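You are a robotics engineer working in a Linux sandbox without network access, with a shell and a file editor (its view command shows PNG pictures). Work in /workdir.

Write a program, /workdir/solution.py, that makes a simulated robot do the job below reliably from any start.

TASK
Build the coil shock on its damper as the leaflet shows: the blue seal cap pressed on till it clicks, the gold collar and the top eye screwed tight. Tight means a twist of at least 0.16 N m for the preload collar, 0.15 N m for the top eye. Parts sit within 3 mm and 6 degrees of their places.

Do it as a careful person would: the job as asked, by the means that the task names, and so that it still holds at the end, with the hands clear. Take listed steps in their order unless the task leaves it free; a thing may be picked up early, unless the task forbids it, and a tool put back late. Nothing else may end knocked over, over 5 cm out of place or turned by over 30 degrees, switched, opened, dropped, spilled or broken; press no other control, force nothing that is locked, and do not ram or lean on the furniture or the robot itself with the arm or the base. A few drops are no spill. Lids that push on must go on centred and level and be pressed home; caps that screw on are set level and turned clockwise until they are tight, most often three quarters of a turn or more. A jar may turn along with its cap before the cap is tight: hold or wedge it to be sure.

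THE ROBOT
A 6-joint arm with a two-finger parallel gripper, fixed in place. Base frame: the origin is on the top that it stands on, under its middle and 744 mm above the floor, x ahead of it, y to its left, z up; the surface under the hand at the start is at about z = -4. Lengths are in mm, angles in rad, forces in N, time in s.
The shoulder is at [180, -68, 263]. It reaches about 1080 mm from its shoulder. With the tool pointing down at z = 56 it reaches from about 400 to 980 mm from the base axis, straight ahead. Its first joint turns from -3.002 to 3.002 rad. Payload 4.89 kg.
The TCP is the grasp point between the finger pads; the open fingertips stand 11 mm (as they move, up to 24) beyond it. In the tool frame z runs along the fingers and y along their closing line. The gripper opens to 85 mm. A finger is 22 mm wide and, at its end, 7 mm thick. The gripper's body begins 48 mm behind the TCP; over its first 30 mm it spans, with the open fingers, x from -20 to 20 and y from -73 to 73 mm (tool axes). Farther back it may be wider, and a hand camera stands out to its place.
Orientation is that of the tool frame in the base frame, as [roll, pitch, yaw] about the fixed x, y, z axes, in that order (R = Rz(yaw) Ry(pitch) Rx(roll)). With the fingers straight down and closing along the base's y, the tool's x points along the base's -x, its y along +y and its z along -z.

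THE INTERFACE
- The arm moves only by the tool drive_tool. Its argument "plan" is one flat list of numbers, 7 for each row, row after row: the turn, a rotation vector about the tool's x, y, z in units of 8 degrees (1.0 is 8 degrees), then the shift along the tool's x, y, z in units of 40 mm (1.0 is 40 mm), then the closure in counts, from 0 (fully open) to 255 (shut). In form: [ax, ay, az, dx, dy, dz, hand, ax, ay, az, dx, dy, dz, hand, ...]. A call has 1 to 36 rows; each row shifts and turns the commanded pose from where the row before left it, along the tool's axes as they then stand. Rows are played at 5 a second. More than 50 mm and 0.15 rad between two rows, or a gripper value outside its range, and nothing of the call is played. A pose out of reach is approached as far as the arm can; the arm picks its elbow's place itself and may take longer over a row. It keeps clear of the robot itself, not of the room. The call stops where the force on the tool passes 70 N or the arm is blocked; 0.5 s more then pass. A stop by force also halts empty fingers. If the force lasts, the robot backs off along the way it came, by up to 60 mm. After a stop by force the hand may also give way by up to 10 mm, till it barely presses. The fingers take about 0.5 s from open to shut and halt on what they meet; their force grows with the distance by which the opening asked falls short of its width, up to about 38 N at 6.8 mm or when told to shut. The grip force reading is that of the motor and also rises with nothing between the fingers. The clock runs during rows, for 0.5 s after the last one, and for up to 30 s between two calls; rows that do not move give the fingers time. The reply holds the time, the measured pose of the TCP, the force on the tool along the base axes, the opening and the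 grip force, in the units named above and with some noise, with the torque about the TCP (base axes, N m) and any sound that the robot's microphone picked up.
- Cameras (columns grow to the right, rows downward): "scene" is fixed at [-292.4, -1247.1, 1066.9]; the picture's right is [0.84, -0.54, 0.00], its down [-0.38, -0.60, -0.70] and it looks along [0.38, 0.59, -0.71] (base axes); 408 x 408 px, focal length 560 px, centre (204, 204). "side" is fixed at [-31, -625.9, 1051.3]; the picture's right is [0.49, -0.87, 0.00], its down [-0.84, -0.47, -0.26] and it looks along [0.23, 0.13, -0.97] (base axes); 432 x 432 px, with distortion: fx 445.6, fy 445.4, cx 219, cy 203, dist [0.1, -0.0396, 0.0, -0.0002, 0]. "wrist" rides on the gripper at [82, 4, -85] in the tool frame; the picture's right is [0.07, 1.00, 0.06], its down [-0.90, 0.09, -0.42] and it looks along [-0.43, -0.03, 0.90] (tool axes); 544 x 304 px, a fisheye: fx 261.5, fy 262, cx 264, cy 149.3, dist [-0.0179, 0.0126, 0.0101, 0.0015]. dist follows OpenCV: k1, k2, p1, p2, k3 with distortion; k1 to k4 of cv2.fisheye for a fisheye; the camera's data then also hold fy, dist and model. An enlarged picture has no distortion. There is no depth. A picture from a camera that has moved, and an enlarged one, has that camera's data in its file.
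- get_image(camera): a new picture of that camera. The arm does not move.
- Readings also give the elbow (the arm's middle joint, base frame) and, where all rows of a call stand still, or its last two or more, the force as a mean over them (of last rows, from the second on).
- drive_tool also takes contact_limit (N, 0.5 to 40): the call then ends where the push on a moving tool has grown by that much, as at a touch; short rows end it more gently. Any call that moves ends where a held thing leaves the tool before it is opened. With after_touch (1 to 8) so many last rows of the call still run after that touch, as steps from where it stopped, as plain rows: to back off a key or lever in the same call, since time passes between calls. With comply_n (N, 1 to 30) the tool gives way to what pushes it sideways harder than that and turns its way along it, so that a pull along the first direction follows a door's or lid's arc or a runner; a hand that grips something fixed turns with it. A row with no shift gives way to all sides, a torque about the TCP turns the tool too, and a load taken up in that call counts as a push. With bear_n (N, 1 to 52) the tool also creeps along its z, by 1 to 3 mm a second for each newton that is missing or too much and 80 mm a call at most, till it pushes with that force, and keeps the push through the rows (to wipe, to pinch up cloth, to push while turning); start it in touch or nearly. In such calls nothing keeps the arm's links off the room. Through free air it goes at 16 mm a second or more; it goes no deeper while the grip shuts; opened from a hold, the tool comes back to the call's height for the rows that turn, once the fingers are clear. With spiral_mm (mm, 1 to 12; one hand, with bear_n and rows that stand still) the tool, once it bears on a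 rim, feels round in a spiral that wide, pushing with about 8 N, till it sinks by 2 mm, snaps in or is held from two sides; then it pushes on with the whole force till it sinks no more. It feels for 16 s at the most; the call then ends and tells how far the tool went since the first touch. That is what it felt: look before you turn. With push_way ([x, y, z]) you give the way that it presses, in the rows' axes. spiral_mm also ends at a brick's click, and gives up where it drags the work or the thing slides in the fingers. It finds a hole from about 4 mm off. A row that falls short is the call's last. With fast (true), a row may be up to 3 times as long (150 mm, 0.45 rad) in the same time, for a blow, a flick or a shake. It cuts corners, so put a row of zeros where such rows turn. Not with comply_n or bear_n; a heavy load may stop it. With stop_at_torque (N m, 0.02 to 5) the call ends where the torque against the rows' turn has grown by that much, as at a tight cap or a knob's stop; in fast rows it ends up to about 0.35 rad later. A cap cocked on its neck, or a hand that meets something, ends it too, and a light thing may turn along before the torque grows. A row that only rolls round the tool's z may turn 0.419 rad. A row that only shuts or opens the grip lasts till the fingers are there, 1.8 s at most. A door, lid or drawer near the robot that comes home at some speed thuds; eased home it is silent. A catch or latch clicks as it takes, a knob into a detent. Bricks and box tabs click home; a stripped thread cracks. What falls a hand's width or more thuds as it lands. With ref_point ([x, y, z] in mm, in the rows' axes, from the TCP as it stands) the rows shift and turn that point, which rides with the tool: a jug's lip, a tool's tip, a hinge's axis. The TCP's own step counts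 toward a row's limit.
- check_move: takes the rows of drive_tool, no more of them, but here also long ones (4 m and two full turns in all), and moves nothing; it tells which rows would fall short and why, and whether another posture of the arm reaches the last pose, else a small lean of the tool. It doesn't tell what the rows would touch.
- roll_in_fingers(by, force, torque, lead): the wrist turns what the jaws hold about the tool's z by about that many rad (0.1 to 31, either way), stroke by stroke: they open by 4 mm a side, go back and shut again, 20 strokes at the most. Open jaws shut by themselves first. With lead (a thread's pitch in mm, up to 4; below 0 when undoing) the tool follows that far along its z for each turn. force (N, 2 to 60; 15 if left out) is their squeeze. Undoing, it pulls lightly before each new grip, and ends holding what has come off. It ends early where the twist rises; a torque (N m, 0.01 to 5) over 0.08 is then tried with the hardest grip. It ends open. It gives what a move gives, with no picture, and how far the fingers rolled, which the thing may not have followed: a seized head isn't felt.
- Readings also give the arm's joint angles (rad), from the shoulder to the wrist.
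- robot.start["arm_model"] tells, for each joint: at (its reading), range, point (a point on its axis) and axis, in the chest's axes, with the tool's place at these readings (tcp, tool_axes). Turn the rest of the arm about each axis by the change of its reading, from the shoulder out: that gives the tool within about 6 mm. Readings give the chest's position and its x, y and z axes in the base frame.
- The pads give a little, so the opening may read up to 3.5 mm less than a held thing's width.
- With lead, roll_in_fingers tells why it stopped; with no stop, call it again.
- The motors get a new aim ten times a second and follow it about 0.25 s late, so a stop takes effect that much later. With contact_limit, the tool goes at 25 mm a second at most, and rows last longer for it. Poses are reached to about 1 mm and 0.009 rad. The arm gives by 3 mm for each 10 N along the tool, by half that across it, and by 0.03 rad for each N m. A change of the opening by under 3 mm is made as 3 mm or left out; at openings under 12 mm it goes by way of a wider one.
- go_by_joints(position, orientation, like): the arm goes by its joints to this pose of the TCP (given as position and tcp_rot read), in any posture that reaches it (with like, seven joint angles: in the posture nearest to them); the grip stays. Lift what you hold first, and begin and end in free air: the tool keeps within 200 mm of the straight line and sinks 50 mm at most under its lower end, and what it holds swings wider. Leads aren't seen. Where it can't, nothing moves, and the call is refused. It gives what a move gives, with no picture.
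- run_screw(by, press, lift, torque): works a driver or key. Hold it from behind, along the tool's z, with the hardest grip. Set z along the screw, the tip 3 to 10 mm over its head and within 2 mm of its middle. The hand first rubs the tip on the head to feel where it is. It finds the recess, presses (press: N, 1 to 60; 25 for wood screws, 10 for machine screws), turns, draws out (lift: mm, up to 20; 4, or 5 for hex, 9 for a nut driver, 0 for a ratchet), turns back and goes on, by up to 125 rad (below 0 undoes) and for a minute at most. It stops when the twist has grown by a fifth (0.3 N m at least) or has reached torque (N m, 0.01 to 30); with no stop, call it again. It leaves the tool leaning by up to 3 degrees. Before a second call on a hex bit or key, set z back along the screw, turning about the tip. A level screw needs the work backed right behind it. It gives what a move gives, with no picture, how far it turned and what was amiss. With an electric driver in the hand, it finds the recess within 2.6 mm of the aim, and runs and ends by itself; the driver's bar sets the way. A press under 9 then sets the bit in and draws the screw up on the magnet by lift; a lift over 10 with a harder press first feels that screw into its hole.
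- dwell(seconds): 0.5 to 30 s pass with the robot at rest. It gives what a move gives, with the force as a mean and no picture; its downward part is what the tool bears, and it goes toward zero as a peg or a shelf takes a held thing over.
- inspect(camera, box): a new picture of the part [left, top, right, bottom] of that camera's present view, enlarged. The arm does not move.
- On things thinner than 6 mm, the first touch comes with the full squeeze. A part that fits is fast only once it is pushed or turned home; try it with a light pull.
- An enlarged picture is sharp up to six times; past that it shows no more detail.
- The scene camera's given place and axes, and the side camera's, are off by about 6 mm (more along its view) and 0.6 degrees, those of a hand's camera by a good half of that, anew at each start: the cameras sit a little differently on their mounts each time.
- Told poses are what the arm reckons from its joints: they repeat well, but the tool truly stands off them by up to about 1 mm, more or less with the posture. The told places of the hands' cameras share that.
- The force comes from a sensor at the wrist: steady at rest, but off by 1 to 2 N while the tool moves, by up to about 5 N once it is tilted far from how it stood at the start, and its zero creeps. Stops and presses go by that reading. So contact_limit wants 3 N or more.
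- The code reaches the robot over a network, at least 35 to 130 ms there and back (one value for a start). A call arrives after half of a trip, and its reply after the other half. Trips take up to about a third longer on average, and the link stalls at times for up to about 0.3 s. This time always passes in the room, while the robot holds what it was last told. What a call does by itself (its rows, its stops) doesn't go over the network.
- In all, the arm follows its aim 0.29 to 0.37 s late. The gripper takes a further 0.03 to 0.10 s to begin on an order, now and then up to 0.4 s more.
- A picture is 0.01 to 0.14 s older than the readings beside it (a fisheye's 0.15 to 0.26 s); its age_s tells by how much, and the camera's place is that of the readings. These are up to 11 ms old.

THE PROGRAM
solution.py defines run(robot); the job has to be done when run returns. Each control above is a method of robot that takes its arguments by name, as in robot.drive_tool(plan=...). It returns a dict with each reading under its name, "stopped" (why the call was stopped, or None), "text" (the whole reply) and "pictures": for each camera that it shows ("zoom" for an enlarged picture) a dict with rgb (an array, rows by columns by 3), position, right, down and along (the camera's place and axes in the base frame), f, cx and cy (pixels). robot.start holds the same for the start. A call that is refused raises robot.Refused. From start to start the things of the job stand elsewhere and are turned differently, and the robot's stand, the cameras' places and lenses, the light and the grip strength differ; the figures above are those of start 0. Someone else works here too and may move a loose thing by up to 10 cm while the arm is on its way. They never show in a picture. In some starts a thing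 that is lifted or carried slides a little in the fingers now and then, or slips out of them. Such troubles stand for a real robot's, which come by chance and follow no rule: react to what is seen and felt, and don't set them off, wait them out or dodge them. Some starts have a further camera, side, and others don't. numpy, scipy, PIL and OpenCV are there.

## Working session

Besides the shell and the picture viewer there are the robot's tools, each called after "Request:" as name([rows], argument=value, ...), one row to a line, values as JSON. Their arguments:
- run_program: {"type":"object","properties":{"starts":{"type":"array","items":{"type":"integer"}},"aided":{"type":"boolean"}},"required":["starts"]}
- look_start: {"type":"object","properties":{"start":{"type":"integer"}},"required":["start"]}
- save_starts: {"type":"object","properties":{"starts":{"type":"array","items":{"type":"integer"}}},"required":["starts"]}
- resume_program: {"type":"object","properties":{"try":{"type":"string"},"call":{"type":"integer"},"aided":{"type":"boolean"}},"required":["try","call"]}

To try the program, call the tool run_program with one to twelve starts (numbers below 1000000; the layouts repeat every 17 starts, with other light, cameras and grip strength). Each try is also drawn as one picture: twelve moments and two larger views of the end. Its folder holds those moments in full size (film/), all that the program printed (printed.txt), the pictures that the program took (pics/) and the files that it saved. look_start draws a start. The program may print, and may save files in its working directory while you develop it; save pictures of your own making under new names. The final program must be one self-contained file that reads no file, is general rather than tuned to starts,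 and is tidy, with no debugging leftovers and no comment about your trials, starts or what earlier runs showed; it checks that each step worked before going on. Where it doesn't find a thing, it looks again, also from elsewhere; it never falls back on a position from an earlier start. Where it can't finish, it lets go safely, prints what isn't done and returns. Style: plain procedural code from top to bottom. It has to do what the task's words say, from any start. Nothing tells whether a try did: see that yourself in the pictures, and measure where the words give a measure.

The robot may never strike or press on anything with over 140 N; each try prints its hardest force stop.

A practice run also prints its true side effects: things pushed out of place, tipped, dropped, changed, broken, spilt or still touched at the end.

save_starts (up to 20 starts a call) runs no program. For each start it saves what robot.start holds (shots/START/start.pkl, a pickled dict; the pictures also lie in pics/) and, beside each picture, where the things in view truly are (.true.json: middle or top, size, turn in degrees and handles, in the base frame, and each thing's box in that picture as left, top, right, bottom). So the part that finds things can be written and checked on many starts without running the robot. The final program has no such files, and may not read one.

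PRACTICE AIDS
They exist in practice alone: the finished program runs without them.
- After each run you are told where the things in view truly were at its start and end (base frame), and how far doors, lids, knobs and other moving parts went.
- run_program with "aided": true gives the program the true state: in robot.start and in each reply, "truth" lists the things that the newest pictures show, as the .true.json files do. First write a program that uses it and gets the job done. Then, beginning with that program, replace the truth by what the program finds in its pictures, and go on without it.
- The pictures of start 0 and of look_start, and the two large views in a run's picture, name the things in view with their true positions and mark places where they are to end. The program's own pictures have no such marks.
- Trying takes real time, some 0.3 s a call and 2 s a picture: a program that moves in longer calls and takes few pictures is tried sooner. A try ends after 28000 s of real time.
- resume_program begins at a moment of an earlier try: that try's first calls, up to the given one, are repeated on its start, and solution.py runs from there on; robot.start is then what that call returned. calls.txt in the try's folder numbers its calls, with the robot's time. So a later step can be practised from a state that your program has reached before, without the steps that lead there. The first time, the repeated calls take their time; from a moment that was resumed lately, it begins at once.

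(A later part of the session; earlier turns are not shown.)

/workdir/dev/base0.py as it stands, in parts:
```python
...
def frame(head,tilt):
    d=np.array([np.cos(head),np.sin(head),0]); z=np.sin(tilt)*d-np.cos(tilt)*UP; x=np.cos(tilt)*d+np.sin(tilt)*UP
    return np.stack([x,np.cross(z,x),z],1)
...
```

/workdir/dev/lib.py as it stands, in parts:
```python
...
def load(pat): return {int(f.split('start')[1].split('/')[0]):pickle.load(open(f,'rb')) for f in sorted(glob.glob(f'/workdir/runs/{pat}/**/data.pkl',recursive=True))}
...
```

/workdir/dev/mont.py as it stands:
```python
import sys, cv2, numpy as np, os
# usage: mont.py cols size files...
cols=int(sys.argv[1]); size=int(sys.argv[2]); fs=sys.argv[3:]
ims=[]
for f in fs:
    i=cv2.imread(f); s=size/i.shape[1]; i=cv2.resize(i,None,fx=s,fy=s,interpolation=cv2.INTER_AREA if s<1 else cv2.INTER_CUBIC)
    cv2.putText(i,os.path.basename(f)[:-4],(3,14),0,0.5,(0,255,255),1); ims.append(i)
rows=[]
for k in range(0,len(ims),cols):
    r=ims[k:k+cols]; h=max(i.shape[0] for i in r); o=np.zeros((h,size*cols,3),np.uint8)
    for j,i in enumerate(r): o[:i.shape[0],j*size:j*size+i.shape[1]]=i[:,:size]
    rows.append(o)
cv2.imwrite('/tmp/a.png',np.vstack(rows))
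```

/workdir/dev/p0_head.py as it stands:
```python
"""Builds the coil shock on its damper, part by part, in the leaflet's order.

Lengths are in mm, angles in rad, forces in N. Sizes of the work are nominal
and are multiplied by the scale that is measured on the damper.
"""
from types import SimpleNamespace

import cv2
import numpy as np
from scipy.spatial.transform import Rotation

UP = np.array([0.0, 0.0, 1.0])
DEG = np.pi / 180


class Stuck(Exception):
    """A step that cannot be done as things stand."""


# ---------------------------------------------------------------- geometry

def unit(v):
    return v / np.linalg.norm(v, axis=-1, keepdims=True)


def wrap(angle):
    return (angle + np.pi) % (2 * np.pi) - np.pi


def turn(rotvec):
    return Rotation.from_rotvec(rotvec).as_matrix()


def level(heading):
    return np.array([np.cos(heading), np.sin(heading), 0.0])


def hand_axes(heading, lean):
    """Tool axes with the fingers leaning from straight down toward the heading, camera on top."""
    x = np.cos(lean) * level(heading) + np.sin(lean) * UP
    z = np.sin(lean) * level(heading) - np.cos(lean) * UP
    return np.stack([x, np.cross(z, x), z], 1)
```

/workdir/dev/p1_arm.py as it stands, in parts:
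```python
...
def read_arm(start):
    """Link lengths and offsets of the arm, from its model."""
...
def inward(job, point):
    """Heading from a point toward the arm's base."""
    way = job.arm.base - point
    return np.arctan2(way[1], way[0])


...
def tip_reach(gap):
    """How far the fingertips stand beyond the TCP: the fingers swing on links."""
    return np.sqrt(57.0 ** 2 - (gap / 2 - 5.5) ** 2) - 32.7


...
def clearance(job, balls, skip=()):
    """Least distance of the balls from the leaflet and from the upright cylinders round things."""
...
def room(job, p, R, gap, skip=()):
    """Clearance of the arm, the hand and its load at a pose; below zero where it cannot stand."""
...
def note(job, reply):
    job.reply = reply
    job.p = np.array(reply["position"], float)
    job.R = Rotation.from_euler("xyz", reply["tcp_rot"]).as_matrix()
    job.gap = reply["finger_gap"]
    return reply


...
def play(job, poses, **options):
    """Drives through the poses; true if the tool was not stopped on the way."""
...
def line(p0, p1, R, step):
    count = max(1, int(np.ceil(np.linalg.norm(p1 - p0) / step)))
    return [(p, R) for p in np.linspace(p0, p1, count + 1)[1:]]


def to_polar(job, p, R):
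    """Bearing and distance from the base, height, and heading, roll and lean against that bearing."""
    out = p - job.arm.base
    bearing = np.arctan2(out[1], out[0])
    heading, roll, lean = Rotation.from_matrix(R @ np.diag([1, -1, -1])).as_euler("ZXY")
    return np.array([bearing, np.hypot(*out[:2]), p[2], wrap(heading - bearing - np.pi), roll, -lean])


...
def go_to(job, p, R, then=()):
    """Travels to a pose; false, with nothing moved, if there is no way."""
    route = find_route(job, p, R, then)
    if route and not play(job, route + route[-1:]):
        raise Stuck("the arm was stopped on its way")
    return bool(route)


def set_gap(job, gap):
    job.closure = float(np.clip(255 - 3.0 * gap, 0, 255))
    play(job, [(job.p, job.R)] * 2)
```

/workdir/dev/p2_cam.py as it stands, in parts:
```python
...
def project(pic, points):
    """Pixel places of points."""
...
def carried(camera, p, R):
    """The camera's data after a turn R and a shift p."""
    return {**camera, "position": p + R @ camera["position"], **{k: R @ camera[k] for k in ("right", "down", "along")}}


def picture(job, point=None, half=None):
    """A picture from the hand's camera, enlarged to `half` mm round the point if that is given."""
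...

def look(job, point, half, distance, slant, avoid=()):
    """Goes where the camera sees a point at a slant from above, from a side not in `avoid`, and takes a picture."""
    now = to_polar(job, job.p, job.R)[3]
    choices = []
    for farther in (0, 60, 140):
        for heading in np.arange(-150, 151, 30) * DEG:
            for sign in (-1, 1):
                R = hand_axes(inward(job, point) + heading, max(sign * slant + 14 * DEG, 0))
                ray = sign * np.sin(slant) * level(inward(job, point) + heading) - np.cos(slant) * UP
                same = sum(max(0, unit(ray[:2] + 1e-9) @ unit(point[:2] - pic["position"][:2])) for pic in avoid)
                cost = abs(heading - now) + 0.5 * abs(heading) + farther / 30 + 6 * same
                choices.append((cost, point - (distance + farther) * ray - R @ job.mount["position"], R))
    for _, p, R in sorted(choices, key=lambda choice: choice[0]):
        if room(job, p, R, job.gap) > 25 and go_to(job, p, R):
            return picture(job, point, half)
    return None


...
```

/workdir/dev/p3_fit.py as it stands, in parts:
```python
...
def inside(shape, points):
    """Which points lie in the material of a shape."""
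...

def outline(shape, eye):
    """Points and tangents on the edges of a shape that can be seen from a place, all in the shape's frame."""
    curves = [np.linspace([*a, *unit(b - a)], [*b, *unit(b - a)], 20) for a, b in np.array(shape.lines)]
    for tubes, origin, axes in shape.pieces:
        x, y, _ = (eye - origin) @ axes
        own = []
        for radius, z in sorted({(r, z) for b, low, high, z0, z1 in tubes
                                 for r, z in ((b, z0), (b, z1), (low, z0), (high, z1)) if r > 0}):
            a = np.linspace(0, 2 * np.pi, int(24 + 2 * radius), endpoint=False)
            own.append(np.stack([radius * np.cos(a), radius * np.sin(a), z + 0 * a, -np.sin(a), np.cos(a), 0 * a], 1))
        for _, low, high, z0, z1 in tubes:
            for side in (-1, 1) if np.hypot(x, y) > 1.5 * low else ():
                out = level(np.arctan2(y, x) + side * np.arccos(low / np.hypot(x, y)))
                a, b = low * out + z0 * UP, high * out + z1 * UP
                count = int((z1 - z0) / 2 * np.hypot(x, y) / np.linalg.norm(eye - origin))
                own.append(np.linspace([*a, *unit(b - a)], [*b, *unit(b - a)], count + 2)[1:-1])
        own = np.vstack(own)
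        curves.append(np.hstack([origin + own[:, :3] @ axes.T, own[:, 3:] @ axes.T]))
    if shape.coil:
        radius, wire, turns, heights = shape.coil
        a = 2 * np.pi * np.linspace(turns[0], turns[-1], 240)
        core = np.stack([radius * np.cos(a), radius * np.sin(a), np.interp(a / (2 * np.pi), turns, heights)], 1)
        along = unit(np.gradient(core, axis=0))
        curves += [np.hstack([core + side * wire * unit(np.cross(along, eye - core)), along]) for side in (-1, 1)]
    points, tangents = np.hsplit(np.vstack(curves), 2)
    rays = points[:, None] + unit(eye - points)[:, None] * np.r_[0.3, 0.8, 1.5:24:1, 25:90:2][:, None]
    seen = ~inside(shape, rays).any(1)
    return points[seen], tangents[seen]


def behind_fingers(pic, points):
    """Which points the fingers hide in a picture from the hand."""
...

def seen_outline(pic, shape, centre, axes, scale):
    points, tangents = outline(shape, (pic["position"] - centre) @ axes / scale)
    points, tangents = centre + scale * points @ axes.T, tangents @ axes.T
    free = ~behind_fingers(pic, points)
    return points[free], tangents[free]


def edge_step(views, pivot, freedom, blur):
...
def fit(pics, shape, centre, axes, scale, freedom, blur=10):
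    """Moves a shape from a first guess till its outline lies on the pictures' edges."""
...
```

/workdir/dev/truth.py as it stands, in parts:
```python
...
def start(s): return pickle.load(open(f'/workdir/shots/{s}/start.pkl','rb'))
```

```bash
cd /workdir/dev
python3 - <<'EOF'
s=open('p0_head.py').read()
s+='''
# ---------------------------------------------------------------- the work

def lathe(*tubes):
    """A shape of tubes round its z axis, each as (bore radius, lower radius, upper radius, from z, to z)."""
    return SimpleNamespace(pieces=[(tubes, np.zeros(3), np.eye(3))] if tubes else [], coil=None, lines=[])


def coil_shape():
    shape = lathe()
    shape.coil = (20.85, 2.8, [-3.5, -2.66, 2.66, 3.5], [-37.5, -33.0, 33.0, 37.5])
    return shape


def eye_shape():
    shape = lathe((4.4, 10.2, 10.2, -23.1, -12.3))
    shape.pieces.append(([(5.95, 12.25, 12.25, -7.1, 7.1), (4.5, 5.95, 5.95, -7.45, 7.45)],
                         np.zeros(3), turn([0, np.pi / 2, 0])))
    return shape


def describe(name, shape, radius, ends, hold, leans, rest, reversible=False):
    """ends: lowest and highest z; hold: radius and z at which the pads take it; leans: the hand's
    leans against its axis in degrees, best first; rest: height of its origin on the finished shock."""
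    return SimpleNamespace(name=name, shape=shape, radius=radius, ends=ends, hold=hold,
                           leans=np.array(leans) * DEG, rest=rest, reversible=reversible)


DEEP, SHALLOW = (40, 48, 34, 57), (25, 35, 12, 45, 0, 57)
PARTS = [
    describe("preload collar", lathe((15.04, 24.45, 24.45, -5.4, 5.4)), 24.7, (-5.4, 5.4), (24.5, 0), (58, 63), 72, True),
    describe("thrust washer", lathe((14.27, 23.6, 23.6, -1, 1)), 23.8, (-1, 1), (23, 0), DEEP, 78.5, True),
    describe("spring seat", lathe((14.3, 23.75, 23.75, -4.4, -1.5), (14.3, 17, 17, -1.5, 4.4)),
             23.8, (-4.4, 4.4), (16.5, 1.7), DEEP, 84),
    describe("seal cap", lathe((11.1, 13.7, 13.7, -4.95, 1.5), (5.4, 13.7, 13.7, 1.5, 4.95)),
             13.9, (-4.95, 4.95), (13.4, 0.5), DEEP, 108.5),
    describe("bump washer", lathe((5.6, 12.15, 12.15, -1, 1)), 12.4, (-1, 1), (12, 0), DEEP, 114.5, True),
    describe("bump stop", lathe((5.26, 12.6, 12.8, -8.9, -3.5), (5.26, 12.8, 11, -3.5, 1), (5.26, 11.55, 10.45, 1, 8.9)),
             13, (-8.9, 8.9), (12.5, 0), DEEP, 124.4),
    describe("dust sleeve", lathe((14.7, 16.9, 16.9, -30.7, 30.7)), 17, (-30.7, 30.7), (16.5, 15), SHALLOW, 119, True),
    describe("coil spring", coil_shape(), 24, (-40.4, 40.4), (23.5, 20), SHALLOW, 123, True),
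    describe("spring retainer", lathe((4.48, 17, 17, -4.4, 0.8), (4.48, 23.6, 23.6, 0.8, 4.4)),
             23.8, (-4.4, 4.4), (23, 2.6), SHALLOW, 163),
    describe("rebound ring", lathe((4.28, 13.66, 13.66, -4.4, 4.4)), 13.9, (-4.4, 4.4), (13.6, 0.5), SHALLOW, 172, True),
    describe("top eye", eye_shape(), 12.4, (-23.1, 12.3), (12.3, 0), (60, 70, 50, 80, 90, -50, -40, -60), 200),
]
COLLAR, THRUST_WASHER, SEAT, CAP, BUMP_WASHER, BUMP_STOP, SLEEVE, SPRING, RETAINER, RING, EYE = PARTS

ROD_TOP, HEAD_TOP, BOARD = 185.0, 109.5, 9.0
TIP_TUBES = [(0, 3.95, 3.02, 183.3, ROD_TOP), (0, 3.95, 3.95, 163.6, 183.3)]
ROD_TIP = lathe(*TIP_TUBES)
DAMPER = lathe(*TIP_TUBES, (0, 4.95, 4.95, HEAD_TOP, 163.6), (0, 10.95, 9.85, 107.8, HEAD_TOP),
               (0, 10.95, 10.95, 103.6, 107.8), (0, 13.9, 12.55, 101.4, 103.6), (0, 13.9, 13.9, 74, 101.4))

'''
open('p0_head.py','w').write(s)

s=open('p3_fit.py').read()
s=s.replace('''        own = []
        for radius, z in sorted({(r, z) for b, low, high, z0, z1 in tubes
                                 for r, z in ((b, z0), (b, z1), (low, z0), (high, z1)) if r > 0}):
''','''        bores = [(tube[0], z) for tube in tubes for z in tube[3:] if tube[0] > 0]
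        rims = {rim for _, low, high, z0, z1 in tubes for rim in ((low, z0), (high, z1))}
        own = []
        for radius, z in sorted(rims | {rim for rim in bores if bores.count(rim) == 1}):
''')
s=s.replace('''    rays = points[:, None] + unit(eye - points)[:, None] * np.r_[0.3, 0.8, 1.5:24:1, 25:90:2][:, None]
    seen = ~inside(shape, rays).any(1)
    return points[seen], tangents[seen]
''','''    seen = ~hidden(shape, points, eye)
    return points[seen], tangents[seen]
''')
s=s.replace('''def outline(shape, eye):''','''def hidden(shape, points, eye):
    """Which points a shape hides from a place, all in the shape's frame."""
    rays = points[:, None] + unit(eye - points)[:, None] * np.r_[0.3, 0.8, 1.5:24:1, 25:90:2][:, None]
    return inside(shape, rays).any(1)


def outline(shape, eye):''')
s=s.replace('''    free = ~behind_fingers(pic, points)
''','''    free = ~behind_fingers(pic, points)
    for cover, origin in pic.get("covers", ()):
        free &= ~hidden(cover, (points - origin) / scale, (pic["position"] - origin) / scale)
''')
s=s.replace('''def seen_outline(pic, shape, centre, axes, scale):
''','''def seen_outline(pic, shape, centre, axes, scale):
    """The outline of a placed shape, less what the fingers and the picture's upright `covers` hide."""
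''')
open('p3_fit.py','w').write(s)

s=open('p2_cam.py').read()
s=s.replace("cost = abs(heading - now) + 0.5 * abs(heading) + farther / 30 + 6 * same",
"""sight = np.linspace([*(point - 25 * ray), 20], [*(point - distance * ray), 5], 12)
                blocked = clearance(job, sight, skip) < 0
                cost = abs(heading - now) + 0.5 * abs(heading) + farther / 30 + 6 * same + 10 * blocked - sign""")
s=s.replace("slant, avoid=()):","slant, avoid=(), skip=()):")
open('p2_cam.py','w').write(s)

s=open('p1_arm.py').read()
s+='''
def shift(job, by, step=20, **options):
    """Moves the tool straight by a vector; true if it went all the way."""
    return play(job, line(job.p, job.p + by, job.R, step), **options)


def trim(job, point, target, R):
    """Brings a point of the tool frame onto a target by short steps, as the joints stick a little."""
    for attempt in range(6):
        miss = target - job.p - job.R @ point
        twist = Rotation.from_matrix(R @ job.R.T).as_rotvec()
        if np.hypot(*miss[:2]) < 0.25 + 0.05 * attempt and abs(miss[2]) < 0.8 and np.linalg.norm(twist) < 0.012:
            return
        gain = 1.0 if np.linalg.norm(miss) > 1.5 else 0.6
        twist *= np.linalg.norm(twist) > 0.008
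        count = int(max(np.linalg.norm(miss) / 20, np.linalg.norm(twist) / 0.1)) + 1
        axes = [turn(twist * k / count) @ job.R for k in range(1, count + 1)]
        poses = [(target - miss + gain * miss * (k + 1) / count - A @ point, A) for k, A in enumerate(axes)]
        if not play(job, poses + poses[-1:]):
            raise Stuck("the hand was stopped while lining up")


def feel(job):
    """Mean force and torque on the tool at rest."""
    reply = note(job, job.robot.dwell(seconds=0.5))
    return np.array(reply["force"]), np.array(reply["torque"])

'''
open('p1_arm.py','w').write(s)
EOF
cat > p5_measure.py <<'EOF'

# ---------------------------------------------------------------- measuring from close by

def pad_shape(gap):
    """The straight edges of the finger pads that face the hand's camera, in the tool frame."""
    shape, tip = lathe(), tip_reach(gap)
    for s in (-1, 1):
        face, seam, back = s * (gap / 2 + np.array([0.14, 1.68, 6.77]))
        shape.lines += [[[x, y, tip - 35], [x, y, tip - 6]] for x, y in ((11, seam), (11, back), (-11, face))]
        shape.lines += [[[11, seam + s / 2, tip - 37.5], [11, back - s / 2, tip - 37.5]], [[-6, face, tip], [6, face, tip]]]
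    return shape


def calibrate_camera(job):
    """Corrects the hand camera's told place by where it sees the open fingers; true if they were found."""
    shape, pics = pad_shape(job.gap), []
    for y, half in ((0, 75), (-44, 30), (44, 30)):
        pic = picture(job, job.p + job.R @ [5, y, tip_reach(job.gap) - 18], half)
        del pic["hand"]
        pics.append(carried(pic, -job.R.T @ job.p, job.R.T))
    guesses = [(depth * unit(job.mount["position"]), np.eye(3)) for depth in range(-16, 17, 2)]
    rough = locate(pics[:1], shape, guesses, 1, 12, [3, 3, 3, 0.003, 0.003, 0.003, 0])
    found = fit(pics[1:], shape, rough.centre, rough.axes, 1, [2, 2, 2, 0.002, 0.002, 0.002, 0])
    if found.score > 0.6:
        job.mount = carried(job.mount, -found.axes.T @ found.centre, found.axes.T)
    return found.score > 0.6


def postures(part, usual):
    """Axes in which a loose part may rest: the usual ones, or those after a tumble."""
    def spins(count, span=2 * np.pi):
        return [turn(UP * span * k / count) for k in range(count)]
    over = turn([0, np.pi / 2, 0])
    if part is EYE:
        rests = [turn([0, 98 * DEG, 0]), turn([0, 111 * DEG, 0]), turn([0, 85 * DEG, 0]) @ turn(UP * np.pi / 2)]
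        if not usual:
            rests = [np.eye(3), turn([0, 78 * DEG, 0]), *(over @ turn(UP * a * DEG) for a in (-60, -25, 25, 60))]
        return [spin @ rest for spin in spins(24) for rest in rests]
    if part is SPRING:
        return spins(12) if usual else [spin @ over @ roll for spin in spins(18, np.pi) for roll in spins(4)]
    leaning = [np.eye(3)] + [spin @ turn([0, a * DEG, 0]) for a in (13, 26) for spin in spins(8)]
    if usual:
        return leaning[:1] if part is SLEEVE else leaning
    return [spin @ over for spin in spins(24)] + [axes @ over @ over for axes in leaning if not part.reversible]


def depth_below(job, part, axes):
    """How far a part reaches below its origin."""
    rise = axes[2, 2]
    return job.scale * (part.radius * np.sqrt(max(0, 1 - rise ** 2)) - min(end * rise for end in part.ends))


def mark(job, part, centre, axes):
    """Notes where a loose part is, so that the hand keeps clear of it."""
    job.places[part.name] = centre
    points = centre + job.scale * np.outer(np.linspace(*part.ends, 4), axes[:, 2])
    radius = job.scale * part.radius
    job.posts[part.name] = [[x, y, radius, z + radius * np.hypot(*axes[:2, 2])] for x, y, z in points]


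def recognise(job, part, pic, near):
    """The best fit of a loose part in a picture, close to the line of sight through `near`."""
    ray, best = near - pic["position"], None
    for usual in (True, False):
        guesses = []
        for axes in postures(part, usual):
            for floor in (0, BOARD, 2 * BOARD) if axes[2, 2] > 0.99 else (BOARD / 2,):
                height = job.table + floor + depth_below(job, part, axes)
                guesses.append((near + ray * (height - near[2]) / ray[2], axes))
        found = locate([pic], part.shape, guesses, job.scale, 14, [3, 3, 3, 0.1, 0.1, 0.1, 0], keep=5)
        if best is None or found.score > best.score + 0.05:
            best = found
        if best.score > 0.65:
            break
    if part.reversible and best.axes[2, 2] < 0:
        best.axes = best.axes @ np.diag([1, -1, -1])
    return best


def on_damper(job, height):
    return job.damper + job.scale * height * UP


def stack_covers(job):
    return [(part.shape, on_damper(job, part.rest)) for part in job.done]


def mark_damper(job, foot):
    job.damper = foot
    radii_tops = [(76, 17), (22, 52), (15, HEAD_TOP), (5, ROD_TOP)]
    radii_tops += [(part.radius, part.rest + part.ends[1]) for part in job.done]
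    posts = [[*foot[:2], job.scale * radius, foot[2] + job.scale * top] for radius, top in radii_tops]
    job.posts["stand"], job.posts["stack"] = [posts[0], posts[3]], posts[1:3] + posts[4:]


def sight_rod(job):
    """Corrects the damper's place by a picture of its rod; false if the rod is not there."""
    pic = picture(job, on_damper(job, ROD_TOP - 4), 22)
    pic["covers"] = stack_covers(job)
    found = locate([pic], ROD_TIP, [(job.damper, np.eye(3))], job.scale, 6, [2, 2, 0, 0, 0, 0, 0])
    if found.score > 0.4:
        mark_damper(job, found.centre)
    return found.score > 0.4


def sight_held(job, part, held):
    """The part's centre and axes in the tool frame, from a picture; None if it is not in the fingers."""
    pic = picture(job, job.p + job.R @ held.centre, job.scale * np.hypot(part.radius, part.ends[0]) + 8)
    pic = {**carried(pic, -job.R.T @ job.p, job.R.T), "hand": (np.zeros(3), np.eye(3), job.gap)}
    for swings, reach in (((0,), 4), ((0, -8, 8, -18, 18, -30, 30), 12)):
        spins = (0, -0.35, 0.35) if part is SPRING else (0,)
        guesses = [(held.centre, turn([0, a * DEG, 0]) @ held.axes @ turn(UP * b)) for a in swings for b in spins]
        found = locate([pic], part.shape, guesses, job.scale, reach, [2, 2, 2, 0.02, 0.05, 0.02, 0])
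        if found.score > 0.55:
            break
    return found if found.score > 0.3 else None

EOF
cat > p6_pick.py <<'EOF'

# ---------------------------------------------------------------- picking up

def pad_point(down, gap, depth):
    """The point midway across the pads, in the tool frame, that is `depth` above their lowest corner."""
    lean = np.arctan2(abs(down[0]), down[2]) + 1e-6
    sin, cos = np.sin(lean), np.cos(lean)
    ahead = (min(depth * cos / sin, (22 - depth * sin) / cos) - min(depth * sin / cos, 14)) / 2
    x = -11 + depth * sin + ahead * cos
    return np.array([x if down[0] <= 0 else -x, 0, tip_reach(gap) - depth * cos + ahead * sin])


def grip_pose(job, part, found, spin, lean):
    """Tool pose and width for taking a loose part, with the hand spun and leaned against its axis."""
    R = found.axes @ hand_axes(spin, lean)
    width = 2 * job.scale * part.hold[0]
    target = found.centre + job.scale * part.hold[1] * found.axes[:, 2]
    if abs(found.axes[2, 2]) > 0.7:
        down = -np.sign(found.axes[2, 2]) * found.axes[:, 2]
        under = -1.5 if part is SEAT else part.ends[0]
        free = job.scale * (part.hold[1] - under)
        if part is not SEAT:
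            free = max(free, target[2] - job.table - BOARD - 2 - width * abs(R[2, 1]) / 2)
    else:
        down = -UP
        free = job.scale * part.radius
        if part is EYE and abs(np.sin(spin)) < 0.5:
            free = job.scale * 7.1
        elif part is EYE:
            width = job.scale * 14.9
    depth = min(free - 0.8, 4.0 if part.ends[1] < 2 else 6.0 if part.ends[1] < 6 else 11.0)
    return target - R @ pad_point(down @ R, width, depth), R, width


def lowest_fingertip(p, R, gap):
    return min((p + R @ [x, y, tip_reach(gap)])[2] for x in (-11, 11) for y in (-gap / 2 - 7, gap / 2 + 7))


def grip_choices(job, part, found):
    """Ways to take a loose part that leave room for the hand, best first, as (end, spin, lean)."""
    upright = found.axes[2, 2] > 0.7
    ends = [np.eye(3)] + [np.diag([1, -1, -1])] * (part.reversible and not upright)
    choices = []
    for end in ends:
        seen = SimpleNamespace(centre=found.centre, axes=found.axes @ end)
        level_spin = np.arctan2(seen.axes[2, 1], seen.axes[2, 0])
        spins = np.arange(4) * np.pi / 2 if part is EYE else level_spin + np.arange(24) * np.pi / 12
        leans = part.leans if upright or part is EYE else np.array([57, 65, 50, 75, 85]) * DEG
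        for rank, lean in enumerate(leans):
            for spin in spins:
                p, R, width = grip_pose(job, part, seen, spin, lean)
                if R[2, 2] > -0.3 or abs(R[2, 1]) > 0.4 or lowest_fingertip(p, R, width) < job.table - 1.5:
                    continue
                space = min(room(job, p + rise * UP, R, gap, [part.name])
                            for rise, gap in ((0, width), (0, width + OPEN_BY), (HOVER, width + OPEN_BY)))
                heading = to_polar(job, p, R)[3]
                if space > 1.5:
                    cost = 0.6 * rank + 12 / min(space, 15) + 0.4 * abs(heading) + 12 * abs(R[2, 1])
                    choices.append((cost, end, spin, lean))
    return [choice[1:] for choice in sorted(choices, key=lambda choice: choice[0])]


def pick_up(job, part, found, first):
    """Takes a part that was seen in the picture `first`; gives its pose in the tool frame, or None."""
    for end, spin, lean in grip_choices(job, part, found):
        axes = found.axes @ end
        p, R, width = grip_pose(job, part, SimpleNamespace(centre=found.centre, axes=axes), spin, lean)
        if go_to(job, p + HOVER * UP, R, [(p - 3 * UP, R)]):
            break
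    else:
        raise Stuck(f"there is no room to take the {part.name}")
    pic = picture(job, found.centre, job.scale * np.hypot(part.radius, part.ends[0]) + 10)
    near = locate([pic], part.shape, [(found.centre, axes)], job.scale, 5, [2, 2, 2, 0, 0, 0, 0])
    if near.score < 0.3 or np.linalg.norm(near.centre - found.centre) > 6:
        return None
    both = fit([first, pic], part.shape, near.centre, axes, job.scale, [2, 2, 2, 0.05, 0.05, 0.05, 0])
    found = fit([pic], part.shape, both.centre, both.axes, job.scale, [2, 2, 0, 0, 0, 0, 0], blur=6)
    p, R, width = grip_pose(job, part, found, spin, lean)

    set_gap(job, width + OPEN_BY)
    trim(job, np.zeros(3), p + HOVER * UP, R)
    arrived = shift(job, (6 - HOVER) * UP, 5, contact_limit=5)
    if arrived:
        trim(job, np.zeros(3), p + 4 * UP, R)
        shift(job, (p[2] - job.p[2]) * UP, 2, contact_limit=4)
    if job.p[2] > p[2] + 2:
        shift(job, HOVER * UP)
        return None
    set_gap(job, width - 9)
    if not width - 6 < job.gap < width + 3:
        set_gap(job, width + OPEN_BY)
        shift(job, HOVER * UP)
        return None
    held = SimpleNamespace(centre=(found.centre - job.p) @ job.R * [1, 0, 1], axes=job.R.T @ found.axes)
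    shift(job, 12 * UP, 4)
    shift(job, (HOVER - 12) * UP)
    del job.posts[part.name]
    return held


def set_load(job, part, held):
    points = held.centre + job.scale * np.outer(np.linspace(*part.ends, 3), held.axes[:, 2])
    job.load = [[*point, job.scale * part.radius] for point in points]

EOF
sed -i 's/^ROD_TOP, HEAD_TOP, BOARD = .*/&\nOPEN_BY, HOVER = 13.0, 50.0/' p0_head.py
cat > t_common.py <<'EOF'

import pickle
np.set_printoptions(precision=2,suppress=True,linewidth=170)
_locate=locate
NPIC=[0]
def dump(pic,shape,f,tag):
    img=pic['rgb'][...,::-1].copy()
    for u,v in project(pic,seen_outline(pic,shape,f.centre,f.axes,f.scale)[0]): cv2.circle(img,(int(u*16),int(v*16)),18,(0,255,0),-1,cv2.LINE_AA,4)
    NPIC[0]+=1; cv2.imwrite(f'fit{NPIC[0]:03d}_{tag}_{f.score:.2f}.jpg',img)
def locate(pics,shape,*a,**k):
    import sys
    f=_locate(pics,shape,*a,**k); dump(pics[0],shape,f,sys._getframe(1).f_code.co_name); return f
def save(job,tag):
    d={k:v for k,v in vars(job).items() if k!='robot'}
    n=job.robot._n; print('SAVE',tag,'call',n); pickle.dump(d,open(f'job_{tag}.pkl','wb'))
def restore(robot,path):
    import glob
    job=SimpleNamespace(robot=robot,**pickle.load(open(glob.glob(path,recursive=True)[0],'rb'))); feel(job); return job
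def extra(r): return {k:v for k,v in r.items() if k not in('text','t','position','tcp_rot','joint angles','elbow','chest position','chest axes','truth','pictures',"joints allow a turn about the tool's z of") and v is not None}
def true(job,*names):
    T={t['name']:t for t in job.robot.get_image(camera='wrist')['truth']}
    return [(n,T[n]['centre'],T[n]['yaw'],T[n]['tilt']) for n in names if n in T]
def begin(robot):
    job = SimpleNamespace(robot=robot, arm=read_arm(robot.start), closure=0.0, posts={}, places={}, done=[], leaflet=None, table=-4.0, load=[])
    note(job, robot.start)
    job.mount = job.told_mount = carried(robot.start["pictures"]["wrist"], -job.R.T @ job.p, job.R.T)
    T={t['name']:t for t in robot.start['truth']}
    D=np.array(T['shock damper']['centre']); D[2]=job.table=T['shock damper']['foot_top_z'][0]
    job.scale=T['shock damper']['size'][2]/185; mark_damper(job,D)
    back=level(-12*DEG)[:2]; job.leaflet=(np.array([567,-488])-97*back,back,210)
    for part in PARTS: mark(job,part,np.array(T[part.name]['centre']),np.eye(3))
    h=inward(job,D); assert go_to(job,D+205*UP-70*level(h),hand_axes(h,55*DEG))
    print('cal',calibrate_camera(job),job.mount['position'])
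    print('rod',sight_rod(job),job.damper)
    return job
def take(job,part):
    c=job.places[part.name]
    pic=look(job,c,job.scale*np.hypot(part.radius,part.ends[0])+22,190+part.ends[1],28*DEG,skip=[part.name])
    f=recognise(job,part,pic,c); print(part.name,'seen',f.centre,f.axes[:,2],round(f.score,2))
    held=pick_up(job,part,f,pic); print('  held',held and held.centre,job.gap,job.reply['grasp_force'])
    set_load(job,part,held); return held
def upright(job,held,heading):
    a=held.axes[:,2]; R=hand_axes(heading,np.arctan2(a[0],-a[2]))
    return turn(np.cross(R@a,UP))@R
def over_rod(job,part,held):
    nose=held.centre+job.scale*part.ends[0]*held.axes[:,2]
    for dh in (0,30,-30,60,-60,90,-90,120,-120):
        h=inward(job,job.damper)+dh*DEG; R=upright(job,held,h)
        end=on_damper(job,part.rest)-R@held.centre
        p=on_damper(job,ROD_TOP)+14*UP-(job.scale*part.radius+18)*level(h)-R@nose
        if go_to(job,p,R,[(end,R)]): break
    h2=sight_held(job,part,held); print('  in hand',h2.centre,h2.centre-held.centre,Rotation.from_matrix(h2.axes@held.axes.T).as_rotvec()/DEG,round(h2.score,2))
    held=h2; print('  rod',sight_rod(job),job.damper)
    nose=held.centre+job.scale*part.ends[0]*held.axes[:,2]; R=upright(job,held,h)
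    trim(job,nose,on_damper(job,ROD_TOP)+8*UP,R); trim(job,nose,on_damper(job,ROD_TOP)+3*UP,R)
    job.held=held; job.heading=h
    return held
def where(job): return (job.p+job.R@job.held.centre-job.damper)/[1,1,job.scale]
def down_to(job,z,step=4,lim=5):
    ok=shift(job,(z-where(job)[2])*job.scale*UP,step,contact_limit=lim); e=extra(job.reply); F,M=feel(job)
    print('  down',z,ok,where(job),'F',F-job.F0,e.get('sound',''),[k for k in e if k not in('force','torque','finger_gap','grasp_force','stopped')]); return ok
EOF
cat > t_a.py <<'EOF'
def run(robot):
    job=begin(robot); part=COLLAR
    held=over_rod(job,part,take(job,part)); job.F0,job.M0=feel(job)
    for z in (170,118,100,85,50):
        if not down_to(job,z,4 if z>60 else 2): break
    print(true(job,'shock damper',part.name))
    save(job,'collar_down')
    for k in range(8):
        c=job.p+job.R@held.centre
        poses=[(c+turn(-UP*a*DEG)@(job.p-c)-UP*a/15*0.15,turn(-UP*a*DEG)@job.R) for a in (5,10,15)]
        if min(room(job,*q,job.gap,['stack','stand']) for q in poses)<5: break
        ok=play(job,poses); e=extra(job.reply); F,M=feel(job); F-=job.F0; M-=job.M0
        print(k,ok,where(job),F,M+np.cross(job.p-c,F)/1000,e)
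        if not ok: break
    print(true(job,'shock damper',part.name))
EOF
cd ..; cat dev/p[0-9]_*.py dev/t_common.py dev/t_a.py > solution.py
```

```text
(no output)
```

Request:
run_program(starts=[0], aided=true)

```text
start 0: the program ran to its end; ended at 66 s after 56 calls; force stops 0; side effects: sh collar is still touched; picture: runs/012_start0/film.png
truly, at the start (base frame, mm): shock damper middle [215.0, -451.0, 89.0], turned 175.0 degrees; thrust washer middle [354.0, -357.0, 17.0], turned -104.0 degrees; spring seat middle [311.0, -749.0, 17.0], turned -48.0 degrees; bump washer middle [145.0, -740.0, 17.0], turned 99.0 degrees; bump stop middle [396.0, -422.0, 9.0], turned 38.0 degrees; dust sleeve middle [303.0, -620.0, 36.0], turned 52.0 degrees; coil spring middle [292.0, -231.0, 45.0], turned -177.0 degrees; spring retainer middle [300.0, -347.0, 9.0], turned -177.0 degrees; rebound ring middle [219.0, -275.0, 9.0], turned -123.0 degrees; preload collar middle [248.0, -620.0, 10.0], turned 1.0 degrees; seal cap middle [109.0, -730.0, 10.0], turned -2.0 degrees; top eye middle [166.0, -622.0, 14.0], turned 29.0 degrees
truly, at the end (base frame, mm): shock damper middle [214.0, -451.0, 89.0], turned 175.0 degrees; thrust washer middle [354.0, -357.0, 17.0], turned -104.0 degrees; spring seat middle [311.0, -749.0, 17.0], turned -48.0 degrees; bump washer middle [145.0, -740.0, 17.0], turned 99.0 degrees; bump stop middle [396.0, -422.0, 9.0], turned 38.0 degrees; dust sleeve middle [303.0, -620.0, 36.0], turned 52.0 degrees; coil spring middle [292.0, -231.0, 45.0], turned -177.0 degrees; spring retainer middle [300.0, -347.0, 9.0], turned -177.0 degrees; rebound ring middle [219.0, -275.0, 9.0], turned -123.0 degrees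; preload collar middle [214.0, -451.0, 76.0], turned -1.0 degrees; seal cap middle [109.0, -730.0, 10.0], turned -2.0 degrees; top eye middle [165.0, -622.0, 14.0], turned 29.0 degrees; spring board middle [281.0, -298.0, 8.0], turned -98.0 degrees; collar board middle [233.0, -697.0, 8.0], turned -93.0 degrees; shock leaflet middle [567.0, -488.0, 129.0], turned -102.0 degrees
cal True [ 84.64   6.39 -92.93]
rod True [ 213.92 -451.11   -3.31]
preload collar seen [ 247.27 -620.54   12.03] [ 0.01 -0.    1.  ] 0.8
  held [-8.02 -0.   16.83] 48.1 37.2
  in hand [-7.74  0.01 16.97] [0.29 0.01 0.15] [-0.29  0.09 -0.46] 0.76
  rod True [ 213.49 -451.35   -3.34]
  down 170 True [  0.09  -0.24 170.76] F [-0.5  0.2 -0.4]  []
  down 118 True [  0.29   0.36 118.56] F [ 0.4 -0.1 -0.5]  []
  down 100 True [ 0.29  0.26 99.46] F [ 0.4  1.  -1. ]  []
  down 85 True [ 0.29  0.16 84.86] F [-0.1  0.6 -0.4]  []
  down 50 False [ 0.88 -0.15 80.46] F [-0.3  0.5 -0.5]  ['stopped in row 4']
[('shock damper', [214.0, -451.0, 89.0], 175.0, 0), ('preload collar', [214.0, -451.0, 76.0], 94.0, 0)]
SAVE collar_down call 42
0 True [ 0.68 -0.14 80.26] [-0.5  0.5 -1.2] [0.12 0.1  0.15] {'force': [-1.0, -3.1, 0.2], 'torque': [0.11, 0.06, -0.06], 'finger_gap': 48.1, 'grasp_force': 37.1}
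1 True [ 0.76 -0.1  80.07] [-1.   1.7 -0.7] [-0.03  0.1   0.2 ] {'force': [-1.5, -1.6, 0.3], 'torque': [0.0, 0.09, 0.04], 'finger_gap': 48.1, 'grasp_force': 37.3}
2 True [ 0.47 -0.2  80.07] [-0.7  1.4 -6.9] [0.1  0.11 0.28] {'force': [-0.5, -1.6, -4.4], 'torque': [0.02, 0.12, 0.09], 'finger_gap': 48.1, 'grasp_force': 37.1}
3 True [ 0.21 -0.03 79.85] [-0.1  1.4 -7. ] [0.09 0.13 0.38] {'force': [0.0, -2.1, -5.8], 'torque': [0.06, 0.16, 0.21], 'finger_gap': 48.1, 'grasp_force': 37.0}
4 True [ 0.41  0.06 80.05] [-0.7  2.4 -7.1] [0.02 0.06 0.31] {'force': [-0.9, -0.9, -5.6], 'torque': [0.04, 0.13, 0.17], 'finger_gap': 48.1, 'grasp_force': 37.4}
5 True [ 0.16  0.17 80.13] [-0.6  3.7 -7.5] [-0.08  0.03  0.23] {'force': [-0.3, 0.5, -5.9], 'torque': [-0.03, 0.06, 0.09], 'finger_gap': 48.1, 'grasp_force': 37.2}
6 False [ 0.22  0.29 79.83] [-0.5  3.7 -7.6] [-0.11  0.01  0.22] {'force': [-0.6, 0.2, -6.3], 'torque': [-0.07, 0.06, 0.06], 'finger_gap': 48.1, 'grasp_force': 37.4, 'out of reach, approached as far as the arm can': "row 2 (row 2: the arm would meet the robot's body; short by 1.0 mm and 0.087 rad)"}
[('shock damper', [214.0, -451.0, 89.0], 175.0, 0), ('preload collar', [214.0, -451.0, 76.0], -1.0, 0)]
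```

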